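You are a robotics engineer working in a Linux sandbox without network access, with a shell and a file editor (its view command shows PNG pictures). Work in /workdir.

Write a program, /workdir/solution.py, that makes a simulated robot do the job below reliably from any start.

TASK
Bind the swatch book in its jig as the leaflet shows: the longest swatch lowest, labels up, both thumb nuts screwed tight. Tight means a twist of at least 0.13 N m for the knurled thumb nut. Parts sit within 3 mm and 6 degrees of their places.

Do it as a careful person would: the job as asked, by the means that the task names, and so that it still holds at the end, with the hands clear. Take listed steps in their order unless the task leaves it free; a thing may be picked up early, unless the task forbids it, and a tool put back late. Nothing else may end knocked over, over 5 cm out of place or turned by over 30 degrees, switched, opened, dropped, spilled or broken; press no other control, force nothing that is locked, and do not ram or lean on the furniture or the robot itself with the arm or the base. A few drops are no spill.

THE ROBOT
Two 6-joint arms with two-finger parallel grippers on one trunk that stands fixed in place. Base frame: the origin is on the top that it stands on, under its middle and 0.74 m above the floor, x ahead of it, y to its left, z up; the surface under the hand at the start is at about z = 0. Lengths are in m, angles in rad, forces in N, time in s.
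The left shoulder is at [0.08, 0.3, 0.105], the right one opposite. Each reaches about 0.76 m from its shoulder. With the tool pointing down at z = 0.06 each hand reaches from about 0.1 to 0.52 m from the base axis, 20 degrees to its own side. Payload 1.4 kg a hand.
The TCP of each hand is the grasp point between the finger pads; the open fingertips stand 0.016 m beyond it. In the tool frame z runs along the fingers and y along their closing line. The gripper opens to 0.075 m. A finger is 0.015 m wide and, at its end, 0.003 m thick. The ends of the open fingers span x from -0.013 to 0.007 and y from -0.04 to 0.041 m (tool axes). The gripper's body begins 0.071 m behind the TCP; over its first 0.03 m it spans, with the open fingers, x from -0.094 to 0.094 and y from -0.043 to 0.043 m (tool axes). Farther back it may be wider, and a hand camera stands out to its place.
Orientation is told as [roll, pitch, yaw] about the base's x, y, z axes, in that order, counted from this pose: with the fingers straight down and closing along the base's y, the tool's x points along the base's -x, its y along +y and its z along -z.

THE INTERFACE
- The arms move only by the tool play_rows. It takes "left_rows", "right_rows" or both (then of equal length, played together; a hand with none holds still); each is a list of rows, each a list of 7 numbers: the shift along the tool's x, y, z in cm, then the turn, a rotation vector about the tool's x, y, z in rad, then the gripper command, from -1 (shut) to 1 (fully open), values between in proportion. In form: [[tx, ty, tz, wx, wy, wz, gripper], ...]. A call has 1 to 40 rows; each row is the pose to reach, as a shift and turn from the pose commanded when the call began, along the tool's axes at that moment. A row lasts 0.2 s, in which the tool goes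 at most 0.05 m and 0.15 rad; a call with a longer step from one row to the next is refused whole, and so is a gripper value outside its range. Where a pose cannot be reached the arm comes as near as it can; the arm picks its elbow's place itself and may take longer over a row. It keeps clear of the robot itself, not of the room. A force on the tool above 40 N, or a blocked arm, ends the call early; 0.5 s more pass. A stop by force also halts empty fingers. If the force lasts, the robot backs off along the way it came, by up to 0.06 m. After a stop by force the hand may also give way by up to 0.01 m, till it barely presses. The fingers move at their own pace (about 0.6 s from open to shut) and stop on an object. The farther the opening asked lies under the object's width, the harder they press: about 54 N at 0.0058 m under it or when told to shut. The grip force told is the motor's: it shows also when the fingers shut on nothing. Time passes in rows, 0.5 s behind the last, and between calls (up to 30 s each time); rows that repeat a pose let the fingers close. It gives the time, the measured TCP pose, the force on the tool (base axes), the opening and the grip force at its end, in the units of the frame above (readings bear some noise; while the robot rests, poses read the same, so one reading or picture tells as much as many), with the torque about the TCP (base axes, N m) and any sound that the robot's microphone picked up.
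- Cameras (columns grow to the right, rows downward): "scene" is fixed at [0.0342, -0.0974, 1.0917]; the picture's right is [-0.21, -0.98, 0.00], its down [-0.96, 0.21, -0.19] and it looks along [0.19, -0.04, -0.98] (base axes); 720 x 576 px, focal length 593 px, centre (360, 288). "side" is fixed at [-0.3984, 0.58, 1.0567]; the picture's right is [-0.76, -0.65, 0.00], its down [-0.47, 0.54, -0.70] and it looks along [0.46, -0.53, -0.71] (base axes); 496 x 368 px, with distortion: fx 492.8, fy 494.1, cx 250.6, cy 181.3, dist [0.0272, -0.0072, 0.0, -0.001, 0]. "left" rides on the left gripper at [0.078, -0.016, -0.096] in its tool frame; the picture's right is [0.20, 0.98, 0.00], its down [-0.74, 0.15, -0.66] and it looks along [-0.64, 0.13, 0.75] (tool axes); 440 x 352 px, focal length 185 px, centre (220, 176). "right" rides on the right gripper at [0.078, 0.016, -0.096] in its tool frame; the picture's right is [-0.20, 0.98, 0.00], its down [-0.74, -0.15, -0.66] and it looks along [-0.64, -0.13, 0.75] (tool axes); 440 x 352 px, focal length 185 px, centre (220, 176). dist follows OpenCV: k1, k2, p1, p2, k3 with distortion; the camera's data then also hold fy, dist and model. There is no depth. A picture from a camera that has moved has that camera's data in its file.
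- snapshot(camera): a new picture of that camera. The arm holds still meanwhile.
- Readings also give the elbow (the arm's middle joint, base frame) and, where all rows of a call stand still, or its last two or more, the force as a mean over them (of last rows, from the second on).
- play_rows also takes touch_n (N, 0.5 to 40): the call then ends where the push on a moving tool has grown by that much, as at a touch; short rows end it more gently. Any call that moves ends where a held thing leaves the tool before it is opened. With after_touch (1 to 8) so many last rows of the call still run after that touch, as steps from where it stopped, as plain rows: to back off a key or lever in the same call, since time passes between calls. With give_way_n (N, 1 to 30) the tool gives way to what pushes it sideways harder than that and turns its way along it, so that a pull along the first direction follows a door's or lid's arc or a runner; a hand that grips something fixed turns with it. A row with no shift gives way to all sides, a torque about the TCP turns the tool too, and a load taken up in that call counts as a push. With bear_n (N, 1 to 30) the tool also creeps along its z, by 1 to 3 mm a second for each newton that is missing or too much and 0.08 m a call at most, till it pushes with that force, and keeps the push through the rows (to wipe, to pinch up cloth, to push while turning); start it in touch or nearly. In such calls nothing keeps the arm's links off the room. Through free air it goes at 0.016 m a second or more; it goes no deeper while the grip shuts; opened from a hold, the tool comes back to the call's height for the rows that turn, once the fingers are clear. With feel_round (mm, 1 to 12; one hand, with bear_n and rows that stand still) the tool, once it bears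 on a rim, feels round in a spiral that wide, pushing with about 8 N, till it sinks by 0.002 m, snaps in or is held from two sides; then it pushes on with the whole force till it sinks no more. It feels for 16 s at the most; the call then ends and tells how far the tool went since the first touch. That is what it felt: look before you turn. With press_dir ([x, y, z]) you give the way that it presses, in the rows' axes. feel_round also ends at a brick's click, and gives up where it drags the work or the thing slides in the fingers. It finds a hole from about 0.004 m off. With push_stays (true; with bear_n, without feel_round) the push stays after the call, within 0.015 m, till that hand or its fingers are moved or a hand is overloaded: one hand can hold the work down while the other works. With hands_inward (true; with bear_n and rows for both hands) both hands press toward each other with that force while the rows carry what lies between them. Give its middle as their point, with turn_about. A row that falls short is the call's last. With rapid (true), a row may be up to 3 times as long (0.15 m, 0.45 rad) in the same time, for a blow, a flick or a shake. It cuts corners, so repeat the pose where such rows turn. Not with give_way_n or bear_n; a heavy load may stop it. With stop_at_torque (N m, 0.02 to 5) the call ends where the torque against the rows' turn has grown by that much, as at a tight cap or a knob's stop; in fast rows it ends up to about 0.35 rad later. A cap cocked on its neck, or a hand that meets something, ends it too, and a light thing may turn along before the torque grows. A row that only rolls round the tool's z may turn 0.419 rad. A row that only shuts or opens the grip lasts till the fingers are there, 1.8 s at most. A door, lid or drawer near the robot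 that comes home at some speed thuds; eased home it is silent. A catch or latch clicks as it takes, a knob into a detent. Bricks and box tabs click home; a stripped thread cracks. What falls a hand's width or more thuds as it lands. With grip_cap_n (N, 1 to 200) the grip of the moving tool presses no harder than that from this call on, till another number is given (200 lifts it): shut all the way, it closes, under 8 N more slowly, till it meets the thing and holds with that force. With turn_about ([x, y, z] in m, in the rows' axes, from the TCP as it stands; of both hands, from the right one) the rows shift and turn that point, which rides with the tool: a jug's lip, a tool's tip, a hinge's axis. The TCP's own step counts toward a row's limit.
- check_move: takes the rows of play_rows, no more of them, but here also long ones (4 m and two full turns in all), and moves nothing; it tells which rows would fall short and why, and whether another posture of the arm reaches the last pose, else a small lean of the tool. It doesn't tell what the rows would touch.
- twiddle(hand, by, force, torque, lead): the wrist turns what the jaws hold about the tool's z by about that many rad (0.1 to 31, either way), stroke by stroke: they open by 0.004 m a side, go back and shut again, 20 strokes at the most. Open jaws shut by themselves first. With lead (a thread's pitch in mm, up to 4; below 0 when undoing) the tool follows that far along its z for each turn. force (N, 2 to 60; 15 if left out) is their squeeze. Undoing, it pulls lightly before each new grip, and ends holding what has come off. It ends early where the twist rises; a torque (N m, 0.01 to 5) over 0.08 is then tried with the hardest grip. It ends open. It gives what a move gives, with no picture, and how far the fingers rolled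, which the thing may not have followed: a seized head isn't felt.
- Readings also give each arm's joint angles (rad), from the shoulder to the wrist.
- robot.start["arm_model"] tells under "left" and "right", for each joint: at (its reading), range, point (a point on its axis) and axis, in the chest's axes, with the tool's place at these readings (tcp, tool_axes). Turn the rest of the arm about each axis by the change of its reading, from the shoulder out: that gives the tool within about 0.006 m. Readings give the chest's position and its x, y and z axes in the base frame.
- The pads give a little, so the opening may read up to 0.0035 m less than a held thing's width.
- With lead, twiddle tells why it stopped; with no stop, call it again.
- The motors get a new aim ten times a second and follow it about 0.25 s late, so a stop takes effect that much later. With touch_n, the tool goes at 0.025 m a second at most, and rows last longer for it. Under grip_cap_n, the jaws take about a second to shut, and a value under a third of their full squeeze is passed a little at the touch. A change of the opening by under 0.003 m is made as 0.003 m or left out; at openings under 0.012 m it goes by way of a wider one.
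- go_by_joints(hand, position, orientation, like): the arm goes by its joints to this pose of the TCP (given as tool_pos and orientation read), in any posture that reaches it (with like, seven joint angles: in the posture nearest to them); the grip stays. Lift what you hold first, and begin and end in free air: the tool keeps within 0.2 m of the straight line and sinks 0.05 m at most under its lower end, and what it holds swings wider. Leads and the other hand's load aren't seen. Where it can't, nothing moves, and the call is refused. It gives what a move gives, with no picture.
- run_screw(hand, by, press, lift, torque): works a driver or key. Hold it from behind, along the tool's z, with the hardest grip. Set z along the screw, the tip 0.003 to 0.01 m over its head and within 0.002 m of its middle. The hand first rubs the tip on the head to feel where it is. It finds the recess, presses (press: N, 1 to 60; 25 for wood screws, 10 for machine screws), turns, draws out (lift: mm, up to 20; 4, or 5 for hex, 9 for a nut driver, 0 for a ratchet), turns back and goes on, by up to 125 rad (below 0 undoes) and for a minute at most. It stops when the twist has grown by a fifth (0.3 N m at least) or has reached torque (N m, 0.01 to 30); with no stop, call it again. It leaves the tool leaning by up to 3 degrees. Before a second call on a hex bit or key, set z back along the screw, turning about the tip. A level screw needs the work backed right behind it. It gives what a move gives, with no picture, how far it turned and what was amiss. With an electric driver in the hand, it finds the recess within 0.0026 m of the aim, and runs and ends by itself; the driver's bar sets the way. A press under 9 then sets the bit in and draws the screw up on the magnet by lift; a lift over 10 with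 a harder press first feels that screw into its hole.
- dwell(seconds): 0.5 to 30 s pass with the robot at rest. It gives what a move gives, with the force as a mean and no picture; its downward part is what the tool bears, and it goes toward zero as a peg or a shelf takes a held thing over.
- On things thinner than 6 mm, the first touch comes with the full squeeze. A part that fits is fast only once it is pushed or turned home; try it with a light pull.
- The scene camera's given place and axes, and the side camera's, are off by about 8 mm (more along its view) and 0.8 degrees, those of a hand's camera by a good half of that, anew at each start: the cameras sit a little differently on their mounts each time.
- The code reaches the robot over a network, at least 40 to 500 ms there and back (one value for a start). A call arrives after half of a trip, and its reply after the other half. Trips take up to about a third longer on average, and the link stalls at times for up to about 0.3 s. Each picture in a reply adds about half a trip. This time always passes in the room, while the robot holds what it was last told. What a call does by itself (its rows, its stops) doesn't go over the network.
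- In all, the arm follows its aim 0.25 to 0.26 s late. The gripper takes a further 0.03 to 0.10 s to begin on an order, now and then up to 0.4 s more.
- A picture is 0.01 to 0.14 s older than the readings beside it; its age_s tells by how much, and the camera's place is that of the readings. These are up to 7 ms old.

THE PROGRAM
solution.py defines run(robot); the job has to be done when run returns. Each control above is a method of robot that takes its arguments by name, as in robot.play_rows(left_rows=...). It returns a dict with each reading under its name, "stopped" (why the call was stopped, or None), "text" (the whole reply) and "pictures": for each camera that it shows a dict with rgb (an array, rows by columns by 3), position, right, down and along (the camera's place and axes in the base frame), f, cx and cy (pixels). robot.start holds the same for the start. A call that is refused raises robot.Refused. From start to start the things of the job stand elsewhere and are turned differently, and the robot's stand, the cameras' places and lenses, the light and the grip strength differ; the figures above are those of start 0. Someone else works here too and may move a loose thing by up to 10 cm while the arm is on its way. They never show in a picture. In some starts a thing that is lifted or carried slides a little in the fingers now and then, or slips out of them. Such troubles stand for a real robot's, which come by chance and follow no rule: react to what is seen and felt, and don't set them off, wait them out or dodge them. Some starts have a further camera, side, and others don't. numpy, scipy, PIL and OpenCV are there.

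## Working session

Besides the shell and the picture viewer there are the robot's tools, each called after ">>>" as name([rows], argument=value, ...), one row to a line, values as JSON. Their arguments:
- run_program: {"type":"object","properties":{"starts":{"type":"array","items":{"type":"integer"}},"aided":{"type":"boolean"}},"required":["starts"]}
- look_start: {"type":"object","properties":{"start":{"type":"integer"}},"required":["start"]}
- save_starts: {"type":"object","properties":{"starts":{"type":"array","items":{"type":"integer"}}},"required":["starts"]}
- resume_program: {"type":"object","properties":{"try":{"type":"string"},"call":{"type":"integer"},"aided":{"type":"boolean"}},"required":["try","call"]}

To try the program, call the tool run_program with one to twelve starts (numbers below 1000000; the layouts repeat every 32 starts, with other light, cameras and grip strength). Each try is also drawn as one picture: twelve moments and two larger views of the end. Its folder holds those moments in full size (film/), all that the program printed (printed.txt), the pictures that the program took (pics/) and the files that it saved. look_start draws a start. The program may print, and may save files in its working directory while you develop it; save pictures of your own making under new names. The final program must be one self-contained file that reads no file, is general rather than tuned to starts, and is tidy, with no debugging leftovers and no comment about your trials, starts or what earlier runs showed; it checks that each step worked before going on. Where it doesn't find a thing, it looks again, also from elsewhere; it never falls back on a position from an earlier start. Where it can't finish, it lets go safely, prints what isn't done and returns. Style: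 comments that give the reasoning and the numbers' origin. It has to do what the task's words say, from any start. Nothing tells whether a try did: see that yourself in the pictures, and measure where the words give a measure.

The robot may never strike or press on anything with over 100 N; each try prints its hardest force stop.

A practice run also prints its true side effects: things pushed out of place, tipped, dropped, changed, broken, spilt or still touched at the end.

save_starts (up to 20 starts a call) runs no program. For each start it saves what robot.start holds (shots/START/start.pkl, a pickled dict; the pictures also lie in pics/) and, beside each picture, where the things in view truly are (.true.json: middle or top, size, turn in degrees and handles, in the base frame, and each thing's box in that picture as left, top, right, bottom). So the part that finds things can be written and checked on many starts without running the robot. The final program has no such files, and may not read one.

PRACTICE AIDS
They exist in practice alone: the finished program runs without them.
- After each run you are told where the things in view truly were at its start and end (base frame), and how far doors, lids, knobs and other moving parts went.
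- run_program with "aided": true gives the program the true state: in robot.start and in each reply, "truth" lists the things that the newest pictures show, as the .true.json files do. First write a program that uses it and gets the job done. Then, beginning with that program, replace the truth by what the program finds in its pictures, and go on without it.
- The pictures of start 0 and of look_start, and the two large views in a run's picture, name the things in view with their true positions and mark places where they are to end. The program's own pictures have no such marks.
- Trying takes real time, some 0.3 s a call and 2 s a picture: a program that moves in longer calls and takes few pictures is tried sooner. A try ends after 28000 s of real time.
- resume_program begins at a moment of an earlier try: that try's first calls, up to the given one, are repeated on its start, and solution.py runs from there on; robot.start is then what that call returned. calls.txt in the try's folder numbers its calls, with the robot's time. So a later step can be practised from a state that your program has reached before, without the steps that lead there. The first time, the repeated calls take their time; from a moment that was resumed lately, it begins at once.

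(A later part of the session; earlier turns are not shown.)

```bash
cd /workdir && cat src/arm.py src/room.py
```

```text
# ---------------------------------------------------------------------------------------------- the arms
class Trouble(Exception):
    """A step went wrong in a way that another try may mend."""


SHOULDER = np.eye(6)[1]


def gravity(axes, places, T):
    """Weight's torque on each joint in N m, from rough link masses: it only has to vary as the true one does."""
    middles = np.array([(places[1] + places[2]) / 2, (places[2] + places[3]) / 2, (places[3] + places[4]) / 2,
                        places[4] + 20 * T[:3, 2], places[4] + T[:3, :3] @ [10, 0, 80]])
    carried = np.triu(np.ones((6, 5)), -1) * [1.4, 1.0, 0.45, 0.4, 0.7]
    lever = carried @ middles - carried.sum(1, keepdims=True) * places
    return 9.81e-3 * (axes[:, 1] * lever[:, 0] - axes[:, 0] * lever[:, 1])


class Arm:
    """One arm, moved joint by joint, with what is known of its friction and of the errors in its readings."""

    # What is left of each joint's error beside the modelled ones; it changes with every move of that joint.
    JITTER = np.array([0.5, 0.5, 0.6, 0.7, 0.8, 1.2]) * 1e-3

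    def __init__(self, robot, belief, name):
        self.robot, self.belief, self.name = robot, belief, name
        self.side = 1 if name == 'left' else -1
        self.names = self.errors, self.jitter, self.mount = [name + what for what in (' arm', ' jitter', ' camera')]
        # Six errors of the arm's foot, then for each joint its zero, its give under load and half its backlash.
        # Together they allow for the several millimetres and 2 to 6 degrees that the robot's description names.
        belief.restart(self.errors, np.r_[np.zeros(18), np.full(6, -0.002)], np.r_[
            5, 5, 5, 0.007, 0.007, 0.001, 0.02, 0.02, 0.02, 0.03, 0.03, 0.06,
            1e-5, 0.001, 0.002, 0.01, 0.01, 0.01, np.full(6, 0.0015)])
        belief.restart(self.jitter, np.zeros(6), self.JITTER)
        belief.restart(self.mount, nominal_mount(self.side), sigmas(4.5, 4.5, 0.006, 0.006))
        # How far each joint's aim has to lead it, downwards and upwards, before friction lets it move.
        self.band = np.outer((-1, 1), (0.009, 0.017, 0.015, 0.02, 0.02, 0.018))
        # The same for a kick that lasts one row. Both are first guesses, which the arm's moves correct.
        self.kick = np.full((2, 6), 0.03)
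        self.lean, self.greys, self.grip = np.zeros(6), [], 1.0
        self.q, self.aim, self.held, self.parked = None, None, None, False
        self.read(robot.start)

    def read(self, reply):
        """Takes in a reply. Joints read to 0.5 mrad, the tool to 0.1 mm and 0.9 mrad: least squares joins the two."""
        r, side = reply[self.name + '_joint angles'], self.side
        q = np.array([-side * r[0], r[1], r[3] - pi / 2, r[4], side * (r[5] - pi / 2), -side * r[6]])
        turn = Rotation.from_euler('xyz', reply[self.name + '_orientation']).as_matrix()
        axes, places, T = chain(side, q)
        scale = 1 / sigmas(0.1, 0.1, 0.0009, 0.0009)
        J = np.c_[np.cross(axes, T[:3, 3] - places), axes] * scale
        off = difference(pose(turn @ DOWN, 1e3 * np.array(reply[self.name + '_tool_pos'])), T) * scale
        q = q + np.linalg.solve(J @ J.T + np.eye(6) / 0.0005 ** 2, J @ off)
        if self.q is not None:
            self.lean = self.lean_at(q)
            step = np.abs(q - self.q)
            keep = np.exp(-step.max() / 0.15 - step / 0.05)
            self.belief.mean[self.jitter] = self.belief[self.jitter] * keep
            self.belief.loosen(self.jitter, self.JITTER * np.sqrt(1 - keep ** 2), keep)
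        self.q, self.reply, self.opening = q, reply, 1e3 * reply[self.name + '_opening']

    def backlash(self):
        return np.clip(-self.belief[self.errors][18:], 0.001, 0.006)

    def lean_at(self, q):
        """On which flank of its backlash each joint lies (-1 to 1) after a move to q."""
        return np.clip(self.lean + (q - self.q) / self.backlash(), -1, 1)

    def tool(self, q=None, lean=None):
        """Where the tool truly is at these joint readings."""
        q = self.q if q is None else q
        lean = self.lean if lean is None else lean
        errors = self.belief[self.errors]
        give = errors[12:18] * gravity(*chain(self.side, q))
        T = forward(self.side, q + errors[6:12] + give + errors[18:] * lean + self.belief[self.jitter])
        foot = flat(60, 300 * self.side, 0)
        return moved(foot, errors[:6]) @ inv(foot) @ T

    def camera(self):
        return self.tool() @ self.belief[self.mount]

    def solve(self, T, rounds=3):
        """The joint readings at which the tool is truly at T, or None."""
        ideal = inverse(self.side, T)
        if ideal is None:
            return None
        q = ideal - self.belief[self.errors][6:12]
        for _ in range(rounds):
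            now = inverse(self.side, self.tool(q))
            if now is None:
                return None
            q = q + ideal - now
        return q

    def sunk(self, q, depth):
        """q with the shoulder alone turned so that the fingertips go down by depth."""
        for _ in range(4):
            _, places, T = chain(self.side, q)
            lever = (apply(T, [0, 0, 15]) - places[1])[:2] @ [cos(q[0]), sin(q[0])]
            q = q + SHOULDER * depth / 4 / max(lever, 60)
        return q

    def doubt(self, q):
        """Standard deviation of the tool's height at q."""
        return self.belief.spread(lambda: self.tool(q), [self.errors])[1][2, 2] ** 0.5

    def unsure(self):
        """Three standard deviations of the wrist's zeros: a pose planned now may need that much more range."""
        return 3 * np.sqrt(np.diag(self.belief.P)[self.belief.place[self.errors][9:11]].max())

    def play(self, aims, **options):
        """Plays aims for the joints as rows; tells whether the robot took them all in full."""
        whole = True
        for first in range(0, len(aims), 40):
            some = [np.clip(aim, LOW + 0.005, HIGH - 0.005) for aim in aims[first:first + 40]]
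            steps = [inv(forward(self.side, self.aim)) @ forward(self.side, aim) for aim in some]
            rows = [[*(D[:3, 3] / 10).tolist(), *rotvec(D[:3, :3]).tolist(), self.grip] for D in steps]
            try:
                reply = self.robot.play_rows(**{self.name + '_rows': rows}, **options)
            except self.robot.Refused as refusal:
                raise Trouble(f'the {self.name} arm refused a move: {refusal}') from None
            self.read(reply)
            self.aim = some[-1]
            # Friction and a gentle push leave the tool up to 25 mm and 0.1 rad behind its aim; more means it is caught.
            lag = difference(forward(self.side, self.aim), forward(self.side, self.q))
            caught = np.linalg.norm(lag[:3]) > 35 or np.linalg.norm(lag[3:]) > 0.15
            stopped = reply['stopped'] or caught and 'it fell far short of its aim'
            if stopped or 'out of reach' in reply['text']:
                whole = False
                note('SHORT', self.name, lag, 'out of reach' in reply['text'], level=0)  # dev
                self.anchor()
                if stopped:
                    raise Trouble(f'the {self.name} arm was stopped: {stopped}')
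        return whole

    def anchor(self):
        """Rows count from the commanded pose, which no reading tells: a move by joints to a known pose fixes it."""
        self.aim = self.q
        T = forward(self.side, self.q)
        with suppress(self.robot.Refused):
            self.read(self.robot.go_by_joints(
                hand=self.name, position=(T[:3, 3] / 1e3).tolist(), like=list(self.reply[self.name + '_joint angles']),
                orientation=Rotation.from_matrix(T[:3, :3] @ DOWN).as_euler('xyz').tolist()))

    def go(self, q, pace=1.0, touching=False, middle=None):
        """Moves all joints evenly to the readings q, or in a bow through the readings middle.

        Each aim leads by the joint's friction, so that the joint gets there."""
        before = self.q
        way = np.sign(q - before) * (np.abs(q - before) > 0.001)
        lead = np.select([way < 0, way > 0], self.band, self.band.mean(0))
        first, last = before + 0.8 * lead + 0.2 * self.band.mean(0), np.where(way, q, before) + lead
        bow = 0 if middle is None else middle - (before + q) / 2
        whole = self.play(self.ramp(self.aim, first, 1.5) + self.ramp(first, last, pace, bow) + [last])
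        note('   go', (q - before) * 1e3, 'miss', (self.q - q) * 1e3, 'lead', lead * 1e3, level=2)  # dev
        # After a wide swing the joints coast, and where they stop tells little.
        if whole and not touching and np.abs(q - before).max() < 0.8:
            self.learn_friction(self.q - before, way)

    def learn_friction(self, came, asked):
        """A joint that has moved, asked or not, rests at the end of its band; one that stuck has not yet got there."""
        lag, way = self.aim - self.q, np.where(np.abs(came) > 0.005, np.sign(came), asked)
        for joint in np.flatnonzero(way):
            end, band = int(way[joint] > 0), self.band[:, joint]
            gain = 0.7 if came[joint] * way[joint] > 0.0015 else 1.0
            band[end] += gain * (np.clip(lag[joint], -0.05, 0.05) - band[end])
            band[1 - end] = band[end] - way[joint] * np.clip(band[1] - band[0], 0.012, 0.075)

    def follow(self, path):
        """Plays a path of readings, a row each. Each aim leads in the way that its joint is going just then."""
        lead = self.band.mean(0) + np.diff(self.band, axis=0) / 2 * np.tanh(np.gradient(path, axis=0) / 0.0005)
        self.play(self.ramp(self.aim, path[0] + lead[0], 1.5) + list((path + lead)[1:]))

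    def nudge(self, step):
        """Turns joints by a few mrad. Under a steady aim they stick and then jump by 7 to 10 mrad, but a kick of one
        row from the middle of the friction band moves them by 0.45 of what it has beyond a threshold."""
        before, way, end = self.q, np.sign(step), ((step > 0).astype(int), np.arange(6))
        rest = before + self.band.mean(0)
        kick = way * (self.kick[end] + np.abs(step) / 0.45)
        if self.play([rest, rest + kick / max(np.linalg.norm(kick) / 0.13, 1), rest]):
            self.learn_friction((self.q - before) * (way == 0), np.zeros(6))
        short = np.abs(step) - (self.q - before) * way
        note('   nudge', step[3:] * 1e3, 'came', (self.q - before) * 1e3, 'kick', self.kick[end][3:] * 1e3, level=2)  # dev
        self.kick[end] = np.clip(self.kick[end] + np.abs(way) * np.clip(1.4 * short, -0.008, 0.008), 0.01, 0.06)

    def shake(self):
        """Swings the wrist in small loops while the arm bears down as it does. A part that has caught on the chamfer
        of a post or the edge of a fence then slides home, from up to 1.5 mm off."""
        rest = np.r_[self.aim[:3], self.q[3:] + self.band[:, 3:].mean(0)]
        size = (self.band[1, 3:] - self.band[0, 3:]) / 2 + (0.035, 0.05, 0.025)
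        loops = [rest + np.r_[0, 0, 0, size * (cos(a), sin(a), cos(1.5 * a))] for a in np.arange(1, 13) * pi / 3]
        self.play([rest] + loops + [rest])

    def ramp(self, a, b, pace, bow=0):
        """Aims from a to b that start and end softly; at pace 1.5 the fastest row is just inside 50 mm and 0.15 rad."""
        poses = [forward(self.side, q) for q in np.linspace(a, b, 9)]
        steps = np.array([difference(A, B) for A, B in zip(poses, poses[1:])])
        size = 8 * (np.linalg.norm(steps.reshape(-1, 2, 3), axis=2) / [30, 0.09]).max()
        count = int(size * pi / 2 / pace) + 1
        shares = (1 - np.cos(pi * np.arange(1, count + 1) / count)) / 2
        return [a + (b - a) * share + 4 * bow * share * (1 - share) for share in shares]

    def open(self, width):
        """The gripper's command runs from -1 to 1 over its 75 mm."""
        self.grip = float(np.clip(width / 37.5 - 1, -1, 1))
        self.play([self.aim] * 2)

    def shut(self, force):
        self.grip = -1.0
        self.play([self.aim] * 4, grip_cap_n=force)

    def polar(self, bearing, radius, z, pitch):
        """The joint angles for a pose in the arm's own plane."""
        q = inverse(self.side, pose(rot_y(pitch) @ DOWN, (60 + radius, 300 * self.side, z)))
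        return np.r_[bearing, q[1:]]

    def tucked(self, bearing):
        """Drawn in over its foot, the arm can swing round inside the table's edges and above all that lies on it."""
        return self.polar(bearing, 190, 160, -0.1)

    def view(self):
        """A new picture from the hand, with the fingers and the gripper's body marked as hidden."""
        view = View(self.robot.snapshot(camera=self.name)['pictures'][self.name], self.greys)
        T = inv(self.belief[self.mount])
        for hull in Fingers(self.opening).both(Fingers.HULL):
            view.hide(T, hull)
        view.hidden[int(view.pixel(apply(T, [7, 0, -58]))[1]):] = 1
        keep_view(view)  # dev
        return view

    def find_fingers(self):
        """The fingers' outline tells where the camera sits on the hand."""
        view = View(self.robot.snapshot(camera=self.name)['pictures'][self.name], self.greys)
        fingers = Fingers(self.opening)

        def predict():
            return inv(self.belief[self.mount])

        T, S = self.belief.spread(predict, [self.mount])
        points, ways, _ = fingers.outline()
        X = apply(T, points)
        tangent = view.pixel(X + 0.1 * ways @ T[:3, :3].T) - view.pixel(X)
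        normal = 2.5 * tangent[:, ::-1] * [-1, 1] / np.linalg.norm(tangent, axis=1, keepdims=True)
        # The mount may be off by three times 4.5 mm, so the fit starts from the shift at which the black fingers
        # stand out best.
        shifts = np.mgrid[-14:15:1.4, -14:15:1.4, -16:17:2.0].reshape(3, -1).T
        uv = view.pixel(X + shifts[:, None])
        dark = view.likeness([(-0.9, 0, 0)], 0.4)
        shift = shifts[np.abs((lookup(dark, uv + normal) - lookup(dark, uv - normal)).sum(1)).argmax()]
        fit = Fit(view, fingers, moved(T, np.r_[shift, 0, 0, 0]), T, S)
        keep_view(view); note('fingers', self.name, fit.agree)  # dev
        return fit.agree > 0.7 and self.belief.learn(predict, [self.mount], fit)


# ---------------------------------------------------------------------------------------------- the room
# Points on a finger (as in Fingers.LINE), and on the gripper's body and its camera (from the robot's description).
FINGER = np.array([[6.6, 0, 15.8], [6.6, 3, 14.4], [0, 1.5, 14.7], [-6.1, 0, 13.6], [-6.1, 3, 13.6], [-13, 2, 6],
                   [7, 5, 4], [-4, 5, 4], [-22, 3, -4], [7, 7.5, -12], [-45, 3, -30], [7, 21, -46], [8, 25, -54]])
BODY = np.vstack([at_height(grid(np.linspace(-94, 94, 9), (-43, -21, 0, 21, 43)), -71),
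                  at_height(grid((-94, 0, 94), (-43, 43)), -101), at_height(grid((60, 100), (-38, 38)), -120)])
# The robot refuses poses in which the gripper nears its own body. These balls (x, y, z, radius; left hand, camera
# first) give the same limit as its check_move does, to about 6 mm.
BALLS = np.array([[79, -19, -84, 21], [82, -16, -115, 24], [-11, 45, -63, 31], [-3, -48, -57, 26], [-89, -45, -81, 18],
                  [-101, 56, -128, 24], [-7, 38, -6, 22], [4, -37, 29, 17], [-44, 0, -166, 40]], float)
# The gripper's motor stands out behind the body, opposite the camera. With the hand level it is the lowest point.
MOTOR = np.array([-130, 0, -128])
# Room for the several millimetres by which the hand may be off its believed place.
CLEARANCE = 8


def gripper_points(opening):
    return np.vstack([BODY] + Fingers(opening).both(FINGER))


def segment_distance(points, a, b):
    along = np.clip((points - a) @ (b - a) / ((b - a) @ (b - a)), 0, 1)
    return np.linalg.norm(points - a - along[:, None] * (b - a), axis=1)


def robot_hulls(arms):
    """The robot as convex bodies: the pole's foot, and each arm's foot plate, links and gripper."""
    ball = 34 * np.vstack([np.eye(3), -np.eye(3), np.mgrid[-1:2:2, -1:2:2, -1:2:2].reshape(3, -1).T / 3 ** 0.5])
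    hulls = [np.vstack([at_height(circle_rim(0, 0, 55, 12), 0), ball + [0, 0, 120]])]
    for arm in arms:
        places = chain(arm.side, arm.q)[1]
        joints = [places[0] * [1, 1, 0], *places[1:5]]
        plate = at_height(grid((-42, 42), (-104, 104)), 0) + joints[0]
        hulls += [plate, apply(arm.tool(), gripper_points(arm.opening))]
        hulls += [np.vstack([a + ball, b + ball]) for a, b in zip(joints, joints[1:])]
    return hulls


class Room:
    """Keeps an arm and its load off the leaflet, the wall that it leans on, the camera's pole and the robot."""

    def __init__(self, belief):
        self.belief = belief

    def gap(self, arm, q, shape):
        """The least distance to those things at the readings q, and the height of the shape's lowest point."""
        _, places, read = chain(arm.side, q)
        T = arm.tool(q)
        points = apply(T, shape)
        links = np.vstack([np.linspace(places[2], places[3], 4), places[4], places[4] + 60 * T[:3, 2]])
        both, radius = np.vstack([points, links]), np.r_[np.zeros(len(points)), np.full(len(links), 40.0)]
        sheet = self.belief[JIG.name] @ self.belief[LEAFLET.name]
        up, across, over = apply(inv(sheet), both).T
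        # The gripper's body is bulkier than its corners tell: it needs 14 mm more where it can meet the sheet.
        over -= np.clip(0.14 * up, 0, 14)
        # The wall that it leans on is 175 mm behind its lower edge, and the pole stands at the origin.
        wall = 175 - apply(inv(flat(*sheet[:3, 3], yaw_of(sheet))), both)[:, 0]
        gaps = [np.minimum(np.maximum(over, np.abs(across) - LEAFLET.half), wall) - radius,
                np.hypot(*both[:, :2].T) - radius - 45]
        # Towards the robot the balls stand for the gripper's body, whose corners would claim more room than it takes.
        front, foot = points[len(BODY):], places[0] * [1, 1, 0]
        gaps += [segment_distance(front, places[1], places[2]) - 30]
        gaps += [segment_distance(front * [1, side, 1], foot, places[0]) - 45 for side in (1, -1)]
        # The aims that the robot checks lead the readings by some 8 mm.
        balls, sizes = apply(read, BALLS[:, :3] * [1, arm.side, 1]), BALLS[:, 3] + 8
        gaps += [distance - sizes for distance in (
            segment_distance(balls, foot, foot + [0, 0, 64]) - 41, segment_distance(balls, places[1], places[2]) - 21,
            np.linalg.norm(balls - places[1], axis=1) - 38, segment_distance(balls * [1, -1, 1], foot, places[0]) - 80,
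            np.hypot(*balls[:, :2].T) - 55)]
        return min(map(np.min, gaps)), points[:, 2].min()

    def allows(self, arm, q, shape, spare=0.06):
        return margin(q) > spare and self.gap(arm, q, shape)[0] > CLEARANCE

    def lifted(self, arm, q, shape, floor):
        """q raised till the shape is above the floor: straight up while there is room, then by the shoulder."""
        for _ in range(30):
            gap, height = self.gap(arm, q, shape)
            if height > floor - 0.5:
                break
            higher = inverse(arm.side, raised(forward(arm.side, q), min(floor - height, 12)))
            free = (margin(higher) > min(margin(q), 0.08) - 1e-3
                    and self.gap(arm, higher, shape)[0] > min(gap, CLEARANCE) - 1)
            q = higher if free else arm.sunk(q, -min(floor - height + 1, 12))
        return q

    def route(self, arm, a, b, shape, floor):
        """Readings to pass on the way from a to b: none if the way is free, else one or two drawn ever more widely."""
        least, floor = np.min([(14, floor), self.gap(arm, a, shape), self.gap(arm, b, shape)], axis=0) - [2, 3]

        def free(*stops):
            for p, q in zip(stops, stops[1:]):
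                for r in np.linspace(p, q, 3 + int(np.abs((q - p) * [3, 3, 3, 2, 2, 1]).max() / 0.12)):
                    gap, height = self.gap(arm, r, shape)
                    if gap < least or height < floor:
                        return False
            return True

        if free(a, b):
            return [b]
        rng = np.random.default_rng(0)
        for tries in range(400):
            wide = min(tries / 60, 1)
            shares = ([0.5], [0.2, 0.8])[tries % 2]
            vias = [a + (b - a) * np.clip(share + wide * rng.normal(0, 0.5, 6), 0, 1) for share in shares]
            vias = [q - SHOULDER * rng.uniform(0.05, 0.2 + 0.3 * wide) + wide * rng.normal(0, 0.15, 6) for q in vias]
            if min(map(margin, vias)) > 0.05 and free(a, *vias, b):
                return vias + [b]
        raise Trouble('no free way for the arm')


class Table:
    """What the scene picture shows of the table top, on a grid of 4 mm: how far it is bare, and where coloured."""

    XS, YS = np.arange(0, 720, 4.0), np.arange(-720, 720, 4.0)

    def __init__(self, view, camera):
        uv = view.pixel(apply(inv(camera), at_height(grid(self.XS, self.YS), 0)))
        tints = lookup(view.tints, uv).reshape(len(self.XS), len(self.YS), 3)
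        window = np.ones((3, 3), np.uint8)
        even = (cv2.dilate(tints, window) - cv2.erode(tints, window)).max(2) < 0.14
        grey = (np.abs(tints - [-0.05, 0, 0]) < [0.4, 0.07, 0.09]).all(2)
        bare = np.pad(even & grey & view.shows(uv).reshape(even.shape), 1)
        distance = 4 * cv2.distanceTransform(bare.astype(np.uint8), cv2.DIST_L2, 5)[1:-1, 1:-1]
        # Only the largest patch is the table: a small one may be the top of something grey.
        _, patches = cv2.connectedComponents((distance > 6).astype(np.uint8))
        self.distance = distance * (patches == np.bincount(patches[patches > 0], minlength=2).argmax())
        self.coloured = (np.abs(tints - [-0.1, 0, 0]) > [0.6, 0.1, 0.14]).any(2).astype(np.float32)

    def at(self, image, points):
        return lookup(image, (points[..., 1::-1] - [self.YS[0], self.XS[0]]) / 4)
```

```bash
cd /workdir && cat src/eyes.py
```

```text
# ---------------------------------------------------------------------------------------------- what is where
def find_near(view, part, T, S, slack, least=0.45):
    """Fits a part that is believed at T (camera frame, covariance S) but may be off by slack along its own axes.

    It gives None unless the part is truly to be seen there."""
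    own = np.kron(np.eye(2), T[:3, :3])
    wide = 1.5 * S + own @ np.diag(slack ** 2) @ own.T
    rng = np.random.default_rng(0)
    draws = rng.multivariate_normal(np.zeros(6), wide, 1500) * np.linspace(0, 1.4, 1500)[:, None] ** 0.5
    poses = np.tile(T, (len(draws), 1, 1))
    poses[:, :3, :3] = Rotation.from_rotvec(draws[:, 3:]).as_matrix() @ T[:3, :3]
    poses[:, :3, 3] += draws[:, :3]
    spread = np.minimum(np.sqrt(np.diag(own.T @ wide @ own)), sigmas(5, 4, 0.07, 0.07))
    best = climb(view, part, poses[np.argsort(-score(view, part, poses, 5.0))[:6]], spread)[1][0]
    fits = [Fit(view, part, start, T, wide) for start in (T, best)]
    fit = max(fits, key=lambda fit: fit.agree)
    if fit.agree:
        fit.score = score(view, part, fit.T[None], 2.5)[0]
        note('  find', part.name, 'score', fit.score, 'agree', fits[0].agree, fits[1].agree, 'off', own.T @ difference(fit.T, T) * [1, 1, 1, 100, 100, 100])  # dev
    # Shadows and like colours can take an edge away; the part is still there if its colours and marks fit well.
    return fit if fit.agree > 0.3 and fit.score > (least if fit.agree > 0.5 else max(least, 0.6)) else None


def find_nut(view, nut, T, S):
    """A nut may stand on a face or lie on its side, turned any way. Gives the nut as it lies and its fit, or None."""
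    def trial(shape, yaw):
        fit = find_near(view, shape, T @ flat(0, 0, 0, yaw), S, sigmas(7, 1, 0, 0.2) * shape.freedom + 0.001)
        # Only a clearly better fit overrules what was believed.
        return fit.agree + 0.15 * (shape is nut) if fit else 0, shape, fit

    trials = [trial(nut, 0)]
    if trials[0][0] < 0.95:
        trials += [trial(nut.upright, 0)] + [trial(NutOnSide(nut.upright), k * pi / 6) for k in range(6)]
    agree, shape, fit = max(trials, key=lambda entry: entry[0])
    return shape, (fit if agree > 0.7 else None)


def ink(view, part, T, points, aside, share):
    """How much these points of a card's face stand out from the face beside them; None if they are not in sight."""
    uv = view.pixel(apply(T, [at_height(points, part.thick), at_height(points + aside, part.thick)]))
    shown = view.shows(uv).all(0)
    if shown.mean() < 0.7:
        return None
    return np.quantile(np.linalg.norm(np.subtract(*lookup(view.tints, uv)), axis=1)[shown], 1 - share)


def word(view, part, T):
    """How much darker a label's word is than the margins 3.5 mm to either side; None if it can't be read."""
    xs = part.x0 + np.arange(1, 13, 0.5)
    uv = view.pixel(apply(T, at_height(grid(xs, np.arange(-19, -2)), part.thick))).reshape(len(xs), -1, 2)
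    if view.shows(uv).mean() < 0.9 or np.linalg.norm(uv[-1, 0] - uv[0, 0]) < 6:
        return None
    across = lookup(view.tints, uv)[..., 0].mean(1)
    return ((across[:-14] + across[14:]) / 2 - across[7:-7]).max()


def shows_bore(view, face):
    """Whether the face of a nut, at this pose in the camera's frame, is darker in its middle than all round."""
    circles = [at_height(circle_rim(0, 0, radius, 12), 0) for radius in (0.8, 5.5)]
    middle, ring = lookup(view.tints, view.pixel(apply(face, circles)))[..., 0]
    note('  bore', np.percentile(ring, 20) - middle.mean())  # dev
    return np.percentile(ring, 20) - middle.mean() > 0.15


def posture(view, part, T):
    """Reads from its print or bore which way up a part lies. Gives it as it lies, and whether its ends are swapped."""
    if isinstance(part, NutOnSide):
        x, y, z = inv(T)[:3, 3]
        face = T @ pose(rot_y(pi / 2), (np.sign(x) * part.x1, 0, part.half))
        return part, abs(x) > 0.4 * hypot(y, z) and shows_bore(view, face) != (x > 0)
    if part in NUTS:
        return part.face_down() if not part.tip and shows_bore(view, T @ flat(0, 0, part.thick)) else part, False
    if part.print and not part.tip:
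        # White on a colour stands out by 0.23 or more, and a bare back by 0.13 at most. On the white swatch only the
        # word stands out, by 0.1 or more, and the weave by 0.04 at most.
        least = 0.07 if part.pale else 0.18
        here, there = (word(view, part, U) if part.pale else ink(view, part, U, *part.print)
                       for U in (T, T @ part.end_for_end))
        note('  ink', here, there)  # dev
        if here is not None and here < least:
            return (part, True) if there is not None and there > 1.3 * least else (part.face_down(), False)
    if part is HEADER:
        ends = [ink(view, part, U, *part.print_ends) for U in (T, T @ part.end_for_end)]
        note('  ends', ends[0], ends[1])  # dev
        return part, None not in ends and ends[1] > ends[0] + 0.1
    return part, False


# The height of a part's underside, and the standard deviations of that height and of its tilt.
Level = namedtuple('Level', 'z sigma tilt')


class Overview:
    """The fixed camera. Like an arm, it gives views, its pose, and the names of what that pose depends on."""

    names = ['scene']

    def __init__(self, robot, belief):
        self.robot, self.belief, self.greys = robot, belief, []

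    def camera(self):
        return self.belief['scene']

    def view(self):
        return View(self.robot.snapshot(camera='scene')['pictures']['scene'], self.greys)


class World:
    """Where the parts are: lying about, in a hand or in the book."""

    def __init__(self, belief):
        self.belief = belief
        self.lying, self.bound, self.misses, self.lost, self.rest = [], [], [], set(), None
        # Parts that may lie on others, the uppermost last. The white swatch has no slot on the rests.
        self.strays = [SWATCHES[-1]]

    def level(self, count=None):
        """Height of the book's top, or of its first parts, over the board's underside."""
        return sum(part.thick for part in self.bound[:count] if part not in NUTS)

    def post(self, nut):
        """The post that the nut is on, or the next free one."""
        nuts = [part for part in self.bound if part in NUTS]
        return HOLES[nuts.index(nut) if nut in nuts else len(nuts)]

    def hide_nuts(self, view, book):
        for nut in NUTS:
            if nut in self.bound:
                top = POST_TOP - self.level() + nut.thick
                view.hide(book @ flat(*self.post(nut), self.level()), nut.corners(top), 1)

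    def hide_brass(self, view, book):
        """Leaves out what could pass for a loose nut: the posts, their nuts and the book's orange and yellow steps."""
        self.hide_nuts(view, book)
        for x, y in HOLES if self.bound else ():
            view.hide(book @ flat(x, y, POST_TOP), [[0, 0, 0], [0, 0, self.level() - POST_TOP]], 2)
        if SWATCHES[5] in self.bound:
            steps = np.minimum(SWATCHES[4].corners(2 * SWATCHES[4].thick), [SWATCHES[6].x0, np.inf, np.inf])
            view.hide(book @ flat(0, 0, self.level(5)), steps, 1)

    def miss(self, part):
        """Notes that the part is not where it was believed."""
        self.misses.append((part, self.belief[part.name][:2, 3]))
        self.lose(part)

    def lose(self, part):
        """From now on the part may lie anywhere, on anything and either way up."""
        if part in self.lying:
            self.lying.remove(part)
        self.lost.add(part)
        self.strays = [other for other in self.strays if other != part] + [part.upright]

    def where(self, name):
        """The book's and the leaflet's poses are kept in the jig's frame, so that they follow its corrections."""
        return self.belief[JIG.name] @ self.belief[name] if name in ('book', LEAFLET.name) else self.belief[name]

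    def seen_by(self, eye, name):
        return inv(eye.camera()) @ self.where(name)

    def sight(self, eye, name):
        """What predicts a thing's pose in a camera's frame, and the entries of the belief that this depends on."""
        return (lambda: self.seen_by(eye, name)), eye.names + [name] + [JIG.name] * (name == 'book')

    def refine(self, eye, view, part):
        T, S = self.belief.spread(*self.sight(eye, part.name))
        fit = Fit(view, part, T, T, S, (2, 1.5, 1.5))
        if fit.agree > 0.4:
            self.belief.learn(*self.sight(eye, part.name), fit)

    def find_jig(self, eye, view, least_score):
        """Finds the jig and the leaflet in a scene picture; tells whether it did."""
        # The task puts the scene camera's errors at 8 mm, more along its view, and 0.8 degrees.
        self.belief.restart('scene', view.T, sigmas(10, 14, 0.016, 0.016))
        found = search(view, view.T, JIG, 0)
        if not found or found[0][0] < least_score:
            return False
        T = found[0][1]
        T = flat(*T[:2, 3], 0, (yaw_of(T) + pi / 2) % pi - pi / 2)
        self.belief.restart(JIG.name, T, sigmas(40, 0.2, 0.001, 0.3))
        self.refine(eye, view, JIG)
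        self.belief.restart('book', BOOK_IN_JIG, np.zeros(6))
        # The leaflet stands behind the jig.
        jig = self.seen_by(eye, JIG.name)
        places, yaws = grid(range(140, 260, 10), range(-120, 121, 10)), np.arange(-3, 4) * 0.03
        poses = np.array([jig @ flat(x, y, 0, yaw) @ LEAFLET.SLANT for x, y in places for yaw in yaws])
        sheet = poses[score(view, LEAFLET, poses, 8.0).argmax()]
        axes = np.kron(np.eye(2), jig[:3, :3])
        fit = Fit(view, LEAFLET, sheet, sheet, axes @ np.diag(sigmas(10, 0.1, 0.001, 0.05) ** 2) @ axes.T, (6, 5, 4, 3))
        self.belief.restart(LEAFLET.name, inv(jig) @ (fit.T if fit.agree else sheet), np.zeros(6))
        note('jig', found[0][0], self.belief[JIG.name][:3, 3], yaw_of(T), 'leaflet', self.belief[LEAFLET.name][:3, 3])  # dev
        return True

    def candidates(self, eye, view, part, on_others):
        """Places at which the view may show the part, each with its score, and its height and how unsure that is.

        What is known is left out of the view, unless the part may have fallen on it."""
        view, book = copy(view), self.where('book')
        view.hidden = view.hidden.copy()
        view.hide(self.seen_by(eye, LEAFLET.name), LEAFLET.corners())
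        if part in NUTS:
            self.hide_brass(view, self.seen_by(eye, 'book'))
        for other in self.lying:
            if not on_others or np.linalg.norm(np.subtract(other.colours[0], part.colours[0])) < 0.35:
                view.hide(self.seen_by(eye, other.name), other.corners(POST_TOP if other is BOARD else None), 1)
        on_book_too = bool(self.bound) and on_others and (part not in NUTS or STRIP in self.bound)
        if self.bound and not on_book_too:
            view.hide(self.seen_by(eye, 'book'), BOARD.corners(POST_TOP), 1)
        if part in self.strays:
            low = Level(0 if part in NUTS else 7, 7, 0.12)
        else:
            low = Level(0 if part in NUTS or part is BOARD else REST_TOP, 0.3, 0.003)
        searches = [(part, low, None)]
        if part is STRIP and not on_others:
            # Bright metal looks like many things, so the strip is first sought on the rest beside the header.
            searches = [(part, low, self.rest)] * (self.rest is not None)
        if part.name in self.belief.mean:
            searches.append((part, low, self.belief[part.name][:3, 3]))
        if part in NUTS and on_others:
            searches.append((part.glinting(view.glare), low, None))
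        if on_book_too:
            searches.append((part, Level(JIG_TOP + (self.level() + POST_TOP) / 2, 20, 0.2), book[:3, 3]))
        for shape, level, around in searches:
            for fits, T in search(view, eye.camera(), shape, level.z, around):
                if (on_book_too and BOARD.bears(book, part, T)) == (level is not low):
                    yield fits - 0.1 * (shape is not part), T, level

    def find_on_table(self, eye, view, part, on_others, least_shown, least_score):
        """Searches the whole table for the part, and counts it as lying at the best place if that is good enough."""
        camera, found = eye.camera(), []
        for fits, T, level in self.candidates(eye, view, part, on_others):
            if view.shows(view.pixel(apply(inv(camera) @ T, at_height(part.rim, 0)))).mean() >= least_shown:
                # A place where the hand has looked in vain counts for less, one near the last known for more.
                fits -= 0.2 * (1 - 0.5 ** self.missed_at(part, T))
                if part.name in self.belief.mean:
                    fits += 0.15 * np.exp(-np.sum((T - self.belief[part.name])[:2, 3] ** 2) / 150 ** 2) - 0.05
                found.append((fits, T, level))
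        fits, T, level = max(found, key=lambda entry: entry[0], default=(0, np.eye(4), None))
        note('scene', eye.names[0], part.name, fits, T[:3, 3], yaw_of(T))  # dev
        if fits < least_score:
            return
        if part.name not in self.belief.mean:
            # Should the part get lost, what merely looks like it now must not be taken for it then.
            for other, U, _ in found:
                apart = not part.covers(T, apply(U, at_height(part.face, 0)), 0).any()
                if other > 0.55 and apart and not self.missed_at(part, U):
                    self.misses.append((part, U[:2, 3]))
            self.rest = T[:2, 3] if part is HEADER else self.rest
        place, yaw = T[:3, 3], yaw_of(T)
        if level.z < JIG_TOP and JIG.bears(self.belief[JIG.name], part, T):
            level = Level(JIG_TOP + 2, 2.5, level.tilt)
            place = place + (camera[:3, 3] - place) * (level.z - place[2]) / (camera[2, 3] - place[2])
        if not part.two_ended:
            # From so far, the header and the strip are taken to lie the way round that they last did.
            was = yaw_of(self.belief.mean.get(part.name, self.belief[JIG.name]))
            yaw = was + (yaw - was + pi / 2) % pi - pi / 2
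        unsure = sigmas(40, level.sigma, level.tilt, 0.3) * part.freedom
        self.belief.restart(part.name, flat(*place[:2], level.z, yaw), unsure)
        self.refine(eye, view, part)
        # The hand does not see the far end of a long swatch, but a white label on a colour shows even from here.
        if part in self.lost and part in SWATCHES and not part.pale:
            part, swapped = posture(view, part, self.seen_by(eye, part.name))
            if swapped:
                self.belief.mean[part.name] = self.belief[part.name] @ part.end_for_end
        self.lying.append(part)

    def missed_at(self, part, T):
        """How often the part has been sought in vain within 25 mm of T."""
        return sum(other == part and np.linalg.norm(T[:2, 3] - at) < 25 for other, at in self.misses)

    def as_it_lies(self, part):
        return self.lying[self.lying.index(part)]

    def overlap(self, a, b, room):
        return any(one.covers(self.belief[one.name], apply(self.belief[two.name], at_height(two.rim, 0)), room).any()
                   for one, two in ((a, b), (b, a)))

    def lies_on(self, part):
        """A stray part that has to go before this one can be lifted or, for the jig, before it can be used."""
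        later = self.strays[self.strays.index(part) + 1:] if part in self.strays else self.strays
        return next((other for other in later[::-1] if other in self.lying and self.overlap(other, part, 3)), None)

    def in_the_way(self, part, points):
        """What these points of the gripper would meet: the jig with the book in it, or else a lying part."""
        things = [(JIG, self.belief[JIG.name])]
        things += [(other, self.where('book') @ flat(0, 0, self.level(count))) for count, other in enumerate(self.bound)
                   if other not in NUTS]
        for other, T in things + [(other, self.belief[other.name]) for other in self.lying if other != part]:
            heights = apply(inv(T), points)[:, 2]
            # The fingertips reach a little under a card, and heights err: what it lies on must not count.
            met = other.covers(T, points, 2) & (heights < other.thick - 4)
            if other == BOARD:
                met |= POSTS.covers(T, points, 12) & (heights < POST_TOP + 6)
            if met.any():
                return other if other in self.lying else JIG
        return None

    def hide_strays(self, arm, view, part):
        for other in self.strays:
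            if other != part and other in self.lying:
                view.hide(self.seen_by(arm, other.name), other.corners())

    def see_lying(self, arm, part):
        """Measures from the hand how the part lies. It is a trouble if it is gone or lies another way up or round."""
        view = arm.view()
        predict, names = self.sight(arm, part.name)
        T, S = self.belief.spread(predict, names)
        if part in NUTS:
            self.hide_brass(view, self.seen_by(arm, 'book'))
            seen, fit = find_nut(view, part, T, S)
        else:
            # A card that has fallen may lean on the edge of a rest or of the book.
            slacks = [sigmas(7, 2, 0.02, 0.08)] + [sigmas(10, 8, 0.25, 0.2)] * (part in self.lost)
            # The strip scores 0.7 or more, and white labels or the rim of a shadow that pass for it up to 0.64.
            least = 0.66 - 0.05 * self.missed_at(part, self.belief[part.name]) if part == STRIP else 0.45
            fits = [fit for slack in slacks if (fit := find_near(view, part, T, S, slack, least))]
            seen, fit = part, max(fits, key=lambda fit: fit.agree + 0.1 * (fit is fits[0]), default=None)
        if not fit:
            self.miss(part)
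            raise Trouble(f'the {part.name} is not where it was')
        seen, swapped = posture(view, seen, fit.T) if part in self.lost or part is HEADER else (seen, False)
        if seen is not part or swapped or not self.belief.learn(predict, names, fit):
            note('  moved', self.belief.surprise)  # dev
            fit.T = fit.T @ seen.end_for_end if swapped else fit.T
            self.belief.restart(part.name, arm.camera() @ fit.T, sigmas(20, 8, 0.1, 0.3) * seen.freedom)
            self.belief.learn(predict, names, fit)
        if seen is not part or swapped:
            self.lying[self.lying.index(part)] = seen
            note('POSTURE', part.name, type(seen).__name__, seen.tip, swapped, level=0)  # dev
            raise Trouble(f'the {part.name} lies another way than it seemed')

    def see_held(self, arm, view):
        """Measures how the part sits in the fingers, where it may have slid or swung."""
        def predict():
            return inv(self.belief[arm.mount]) @ self.belief['held']

        part, names = arm.held, [arm.mount, 'held']
        self.belief.loosen('held', [0.12, 0.03, 0.08, 0.0005, 0.003, 0.0005])
        slack = np.array([3, 0.3, 2, 0.006, 0.06, 0.006])
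        fit = find_near(view, part, *self.belief.spread(predict, names), slack)
        fit = fit or find_near(view, part, *self.belief.spread(predict, names), 4 * slack)
        if fit and fit.agree > 0.5 and not self.belief.learn(predict, names, fit, 16):
            note('  slid', self.belief.surprise)  # dev
            self.belief.loosen('held', slack)
            self.belief.learn(predict, names, fit, np.inf)
        note('  held', self.belief['held'][:3, 3], rotvec(self.belief['held'][:3, :3] @ DOWN) * 100, self.belief.surprise)  # dev
        for hull in part.hulls():
            view.hide(predict(), hull, 3)
        return fit is not None

    def see_book(self, arm, view):
        """Places the hand against the jig, and the posts in the jig."""
        predict, names = self.sight(arm, 'book')
        self.hide_nuts(view, predict())
        shown = view.hidden.copy()
        self.hide_strays(arm, view, JIG)
        if self.bound:
            for hull in BOARD.hulls():
                view.hide(predict(), hull, 2)
            for count, part in enumerate(self.bound[1:len(STACK) + 1], 1):
                view.hide(predict() @ flat(0, 0, self.level(count)), part.corners(), 3)
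        jig = self.sight(arm, JIG.name)
        # A held part leaves too little of the jig in sight for a search, but its long sides still place the hand.
        fit = find_near(view, JIG, *self.belief.spread(*jig), sigmas(1, 1, 0.005, 0.005), 0 if arm.held else 0.45)
        seen = bool(fit) and fit.agree > 0.5 and self.belief.learn(*jig, fit)
        if not seen and fit and fit.agree > 0.8:
            # So clear a sight of the jig is right, and it is the arm that stands further off than its model allows.
            self.belief.loosen(arm.jitter, 3 * arm.JITTER)
            seen = self.belief.learn(*jig, fit)
        note('  jig', seen, self.belief.surprise)  # dev
        view.hidden = shown
        if self.bound and not arm.held:
            T, S = self.belief.spread(predict, names)
            shape = Posts(self.level())
            fit = Fit(view, shape, T, T, S + np.diag(sigmas(0.5, 0.3, 0.002, 0.01) ** 2), (3, 2, 1.5))
            if fit.agree > 0.5:
                self.belief.learn(predict, names, fit)
            if fit.agree: note('  posts', fit.agree, self.belief.surprise, difference(self.belief['book'], BOOK_IN_JIG) * [1, 1, 1, 100, 100, 100])  # dev
        return seen

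    def see_in_place(self, arm, view, part):
        """Whether the part lies on top of the book, or the board in the jig."""
        T, S = self.belief.spread(*self.sight(arm, 'book'))
        T = T @ flat(0, 0, self.level())
        fit = find_near(view, part, T, S, sigmas(1.5, 2, 0.03, 0.03))
        off = difference(inv(T) @ fit.T, np.eye(4)) if fit else np.full(6, 99.0)
        note('  in place', part.name, 'off', off * [1, 1, 1, 100, 100, 100])  # dev
        # A board that has missed its seat lies 6 mm higher, or tilts by 0.032 rad with one end on a fence. A card can
        # only be on both posts or far off, but a dark one's far end is hard to tell from the dark one under it.
        if part is BOARD:
            return (np.abs(off) < [3.5, 3.5, 2.5, 0.035, 0.023, 0.035]).all()
        return (np.abs(off) < sigmas(5, 9, 0.1, 0.08)).all() and off[2] < (POST_TOP - self.level()) / 2
```

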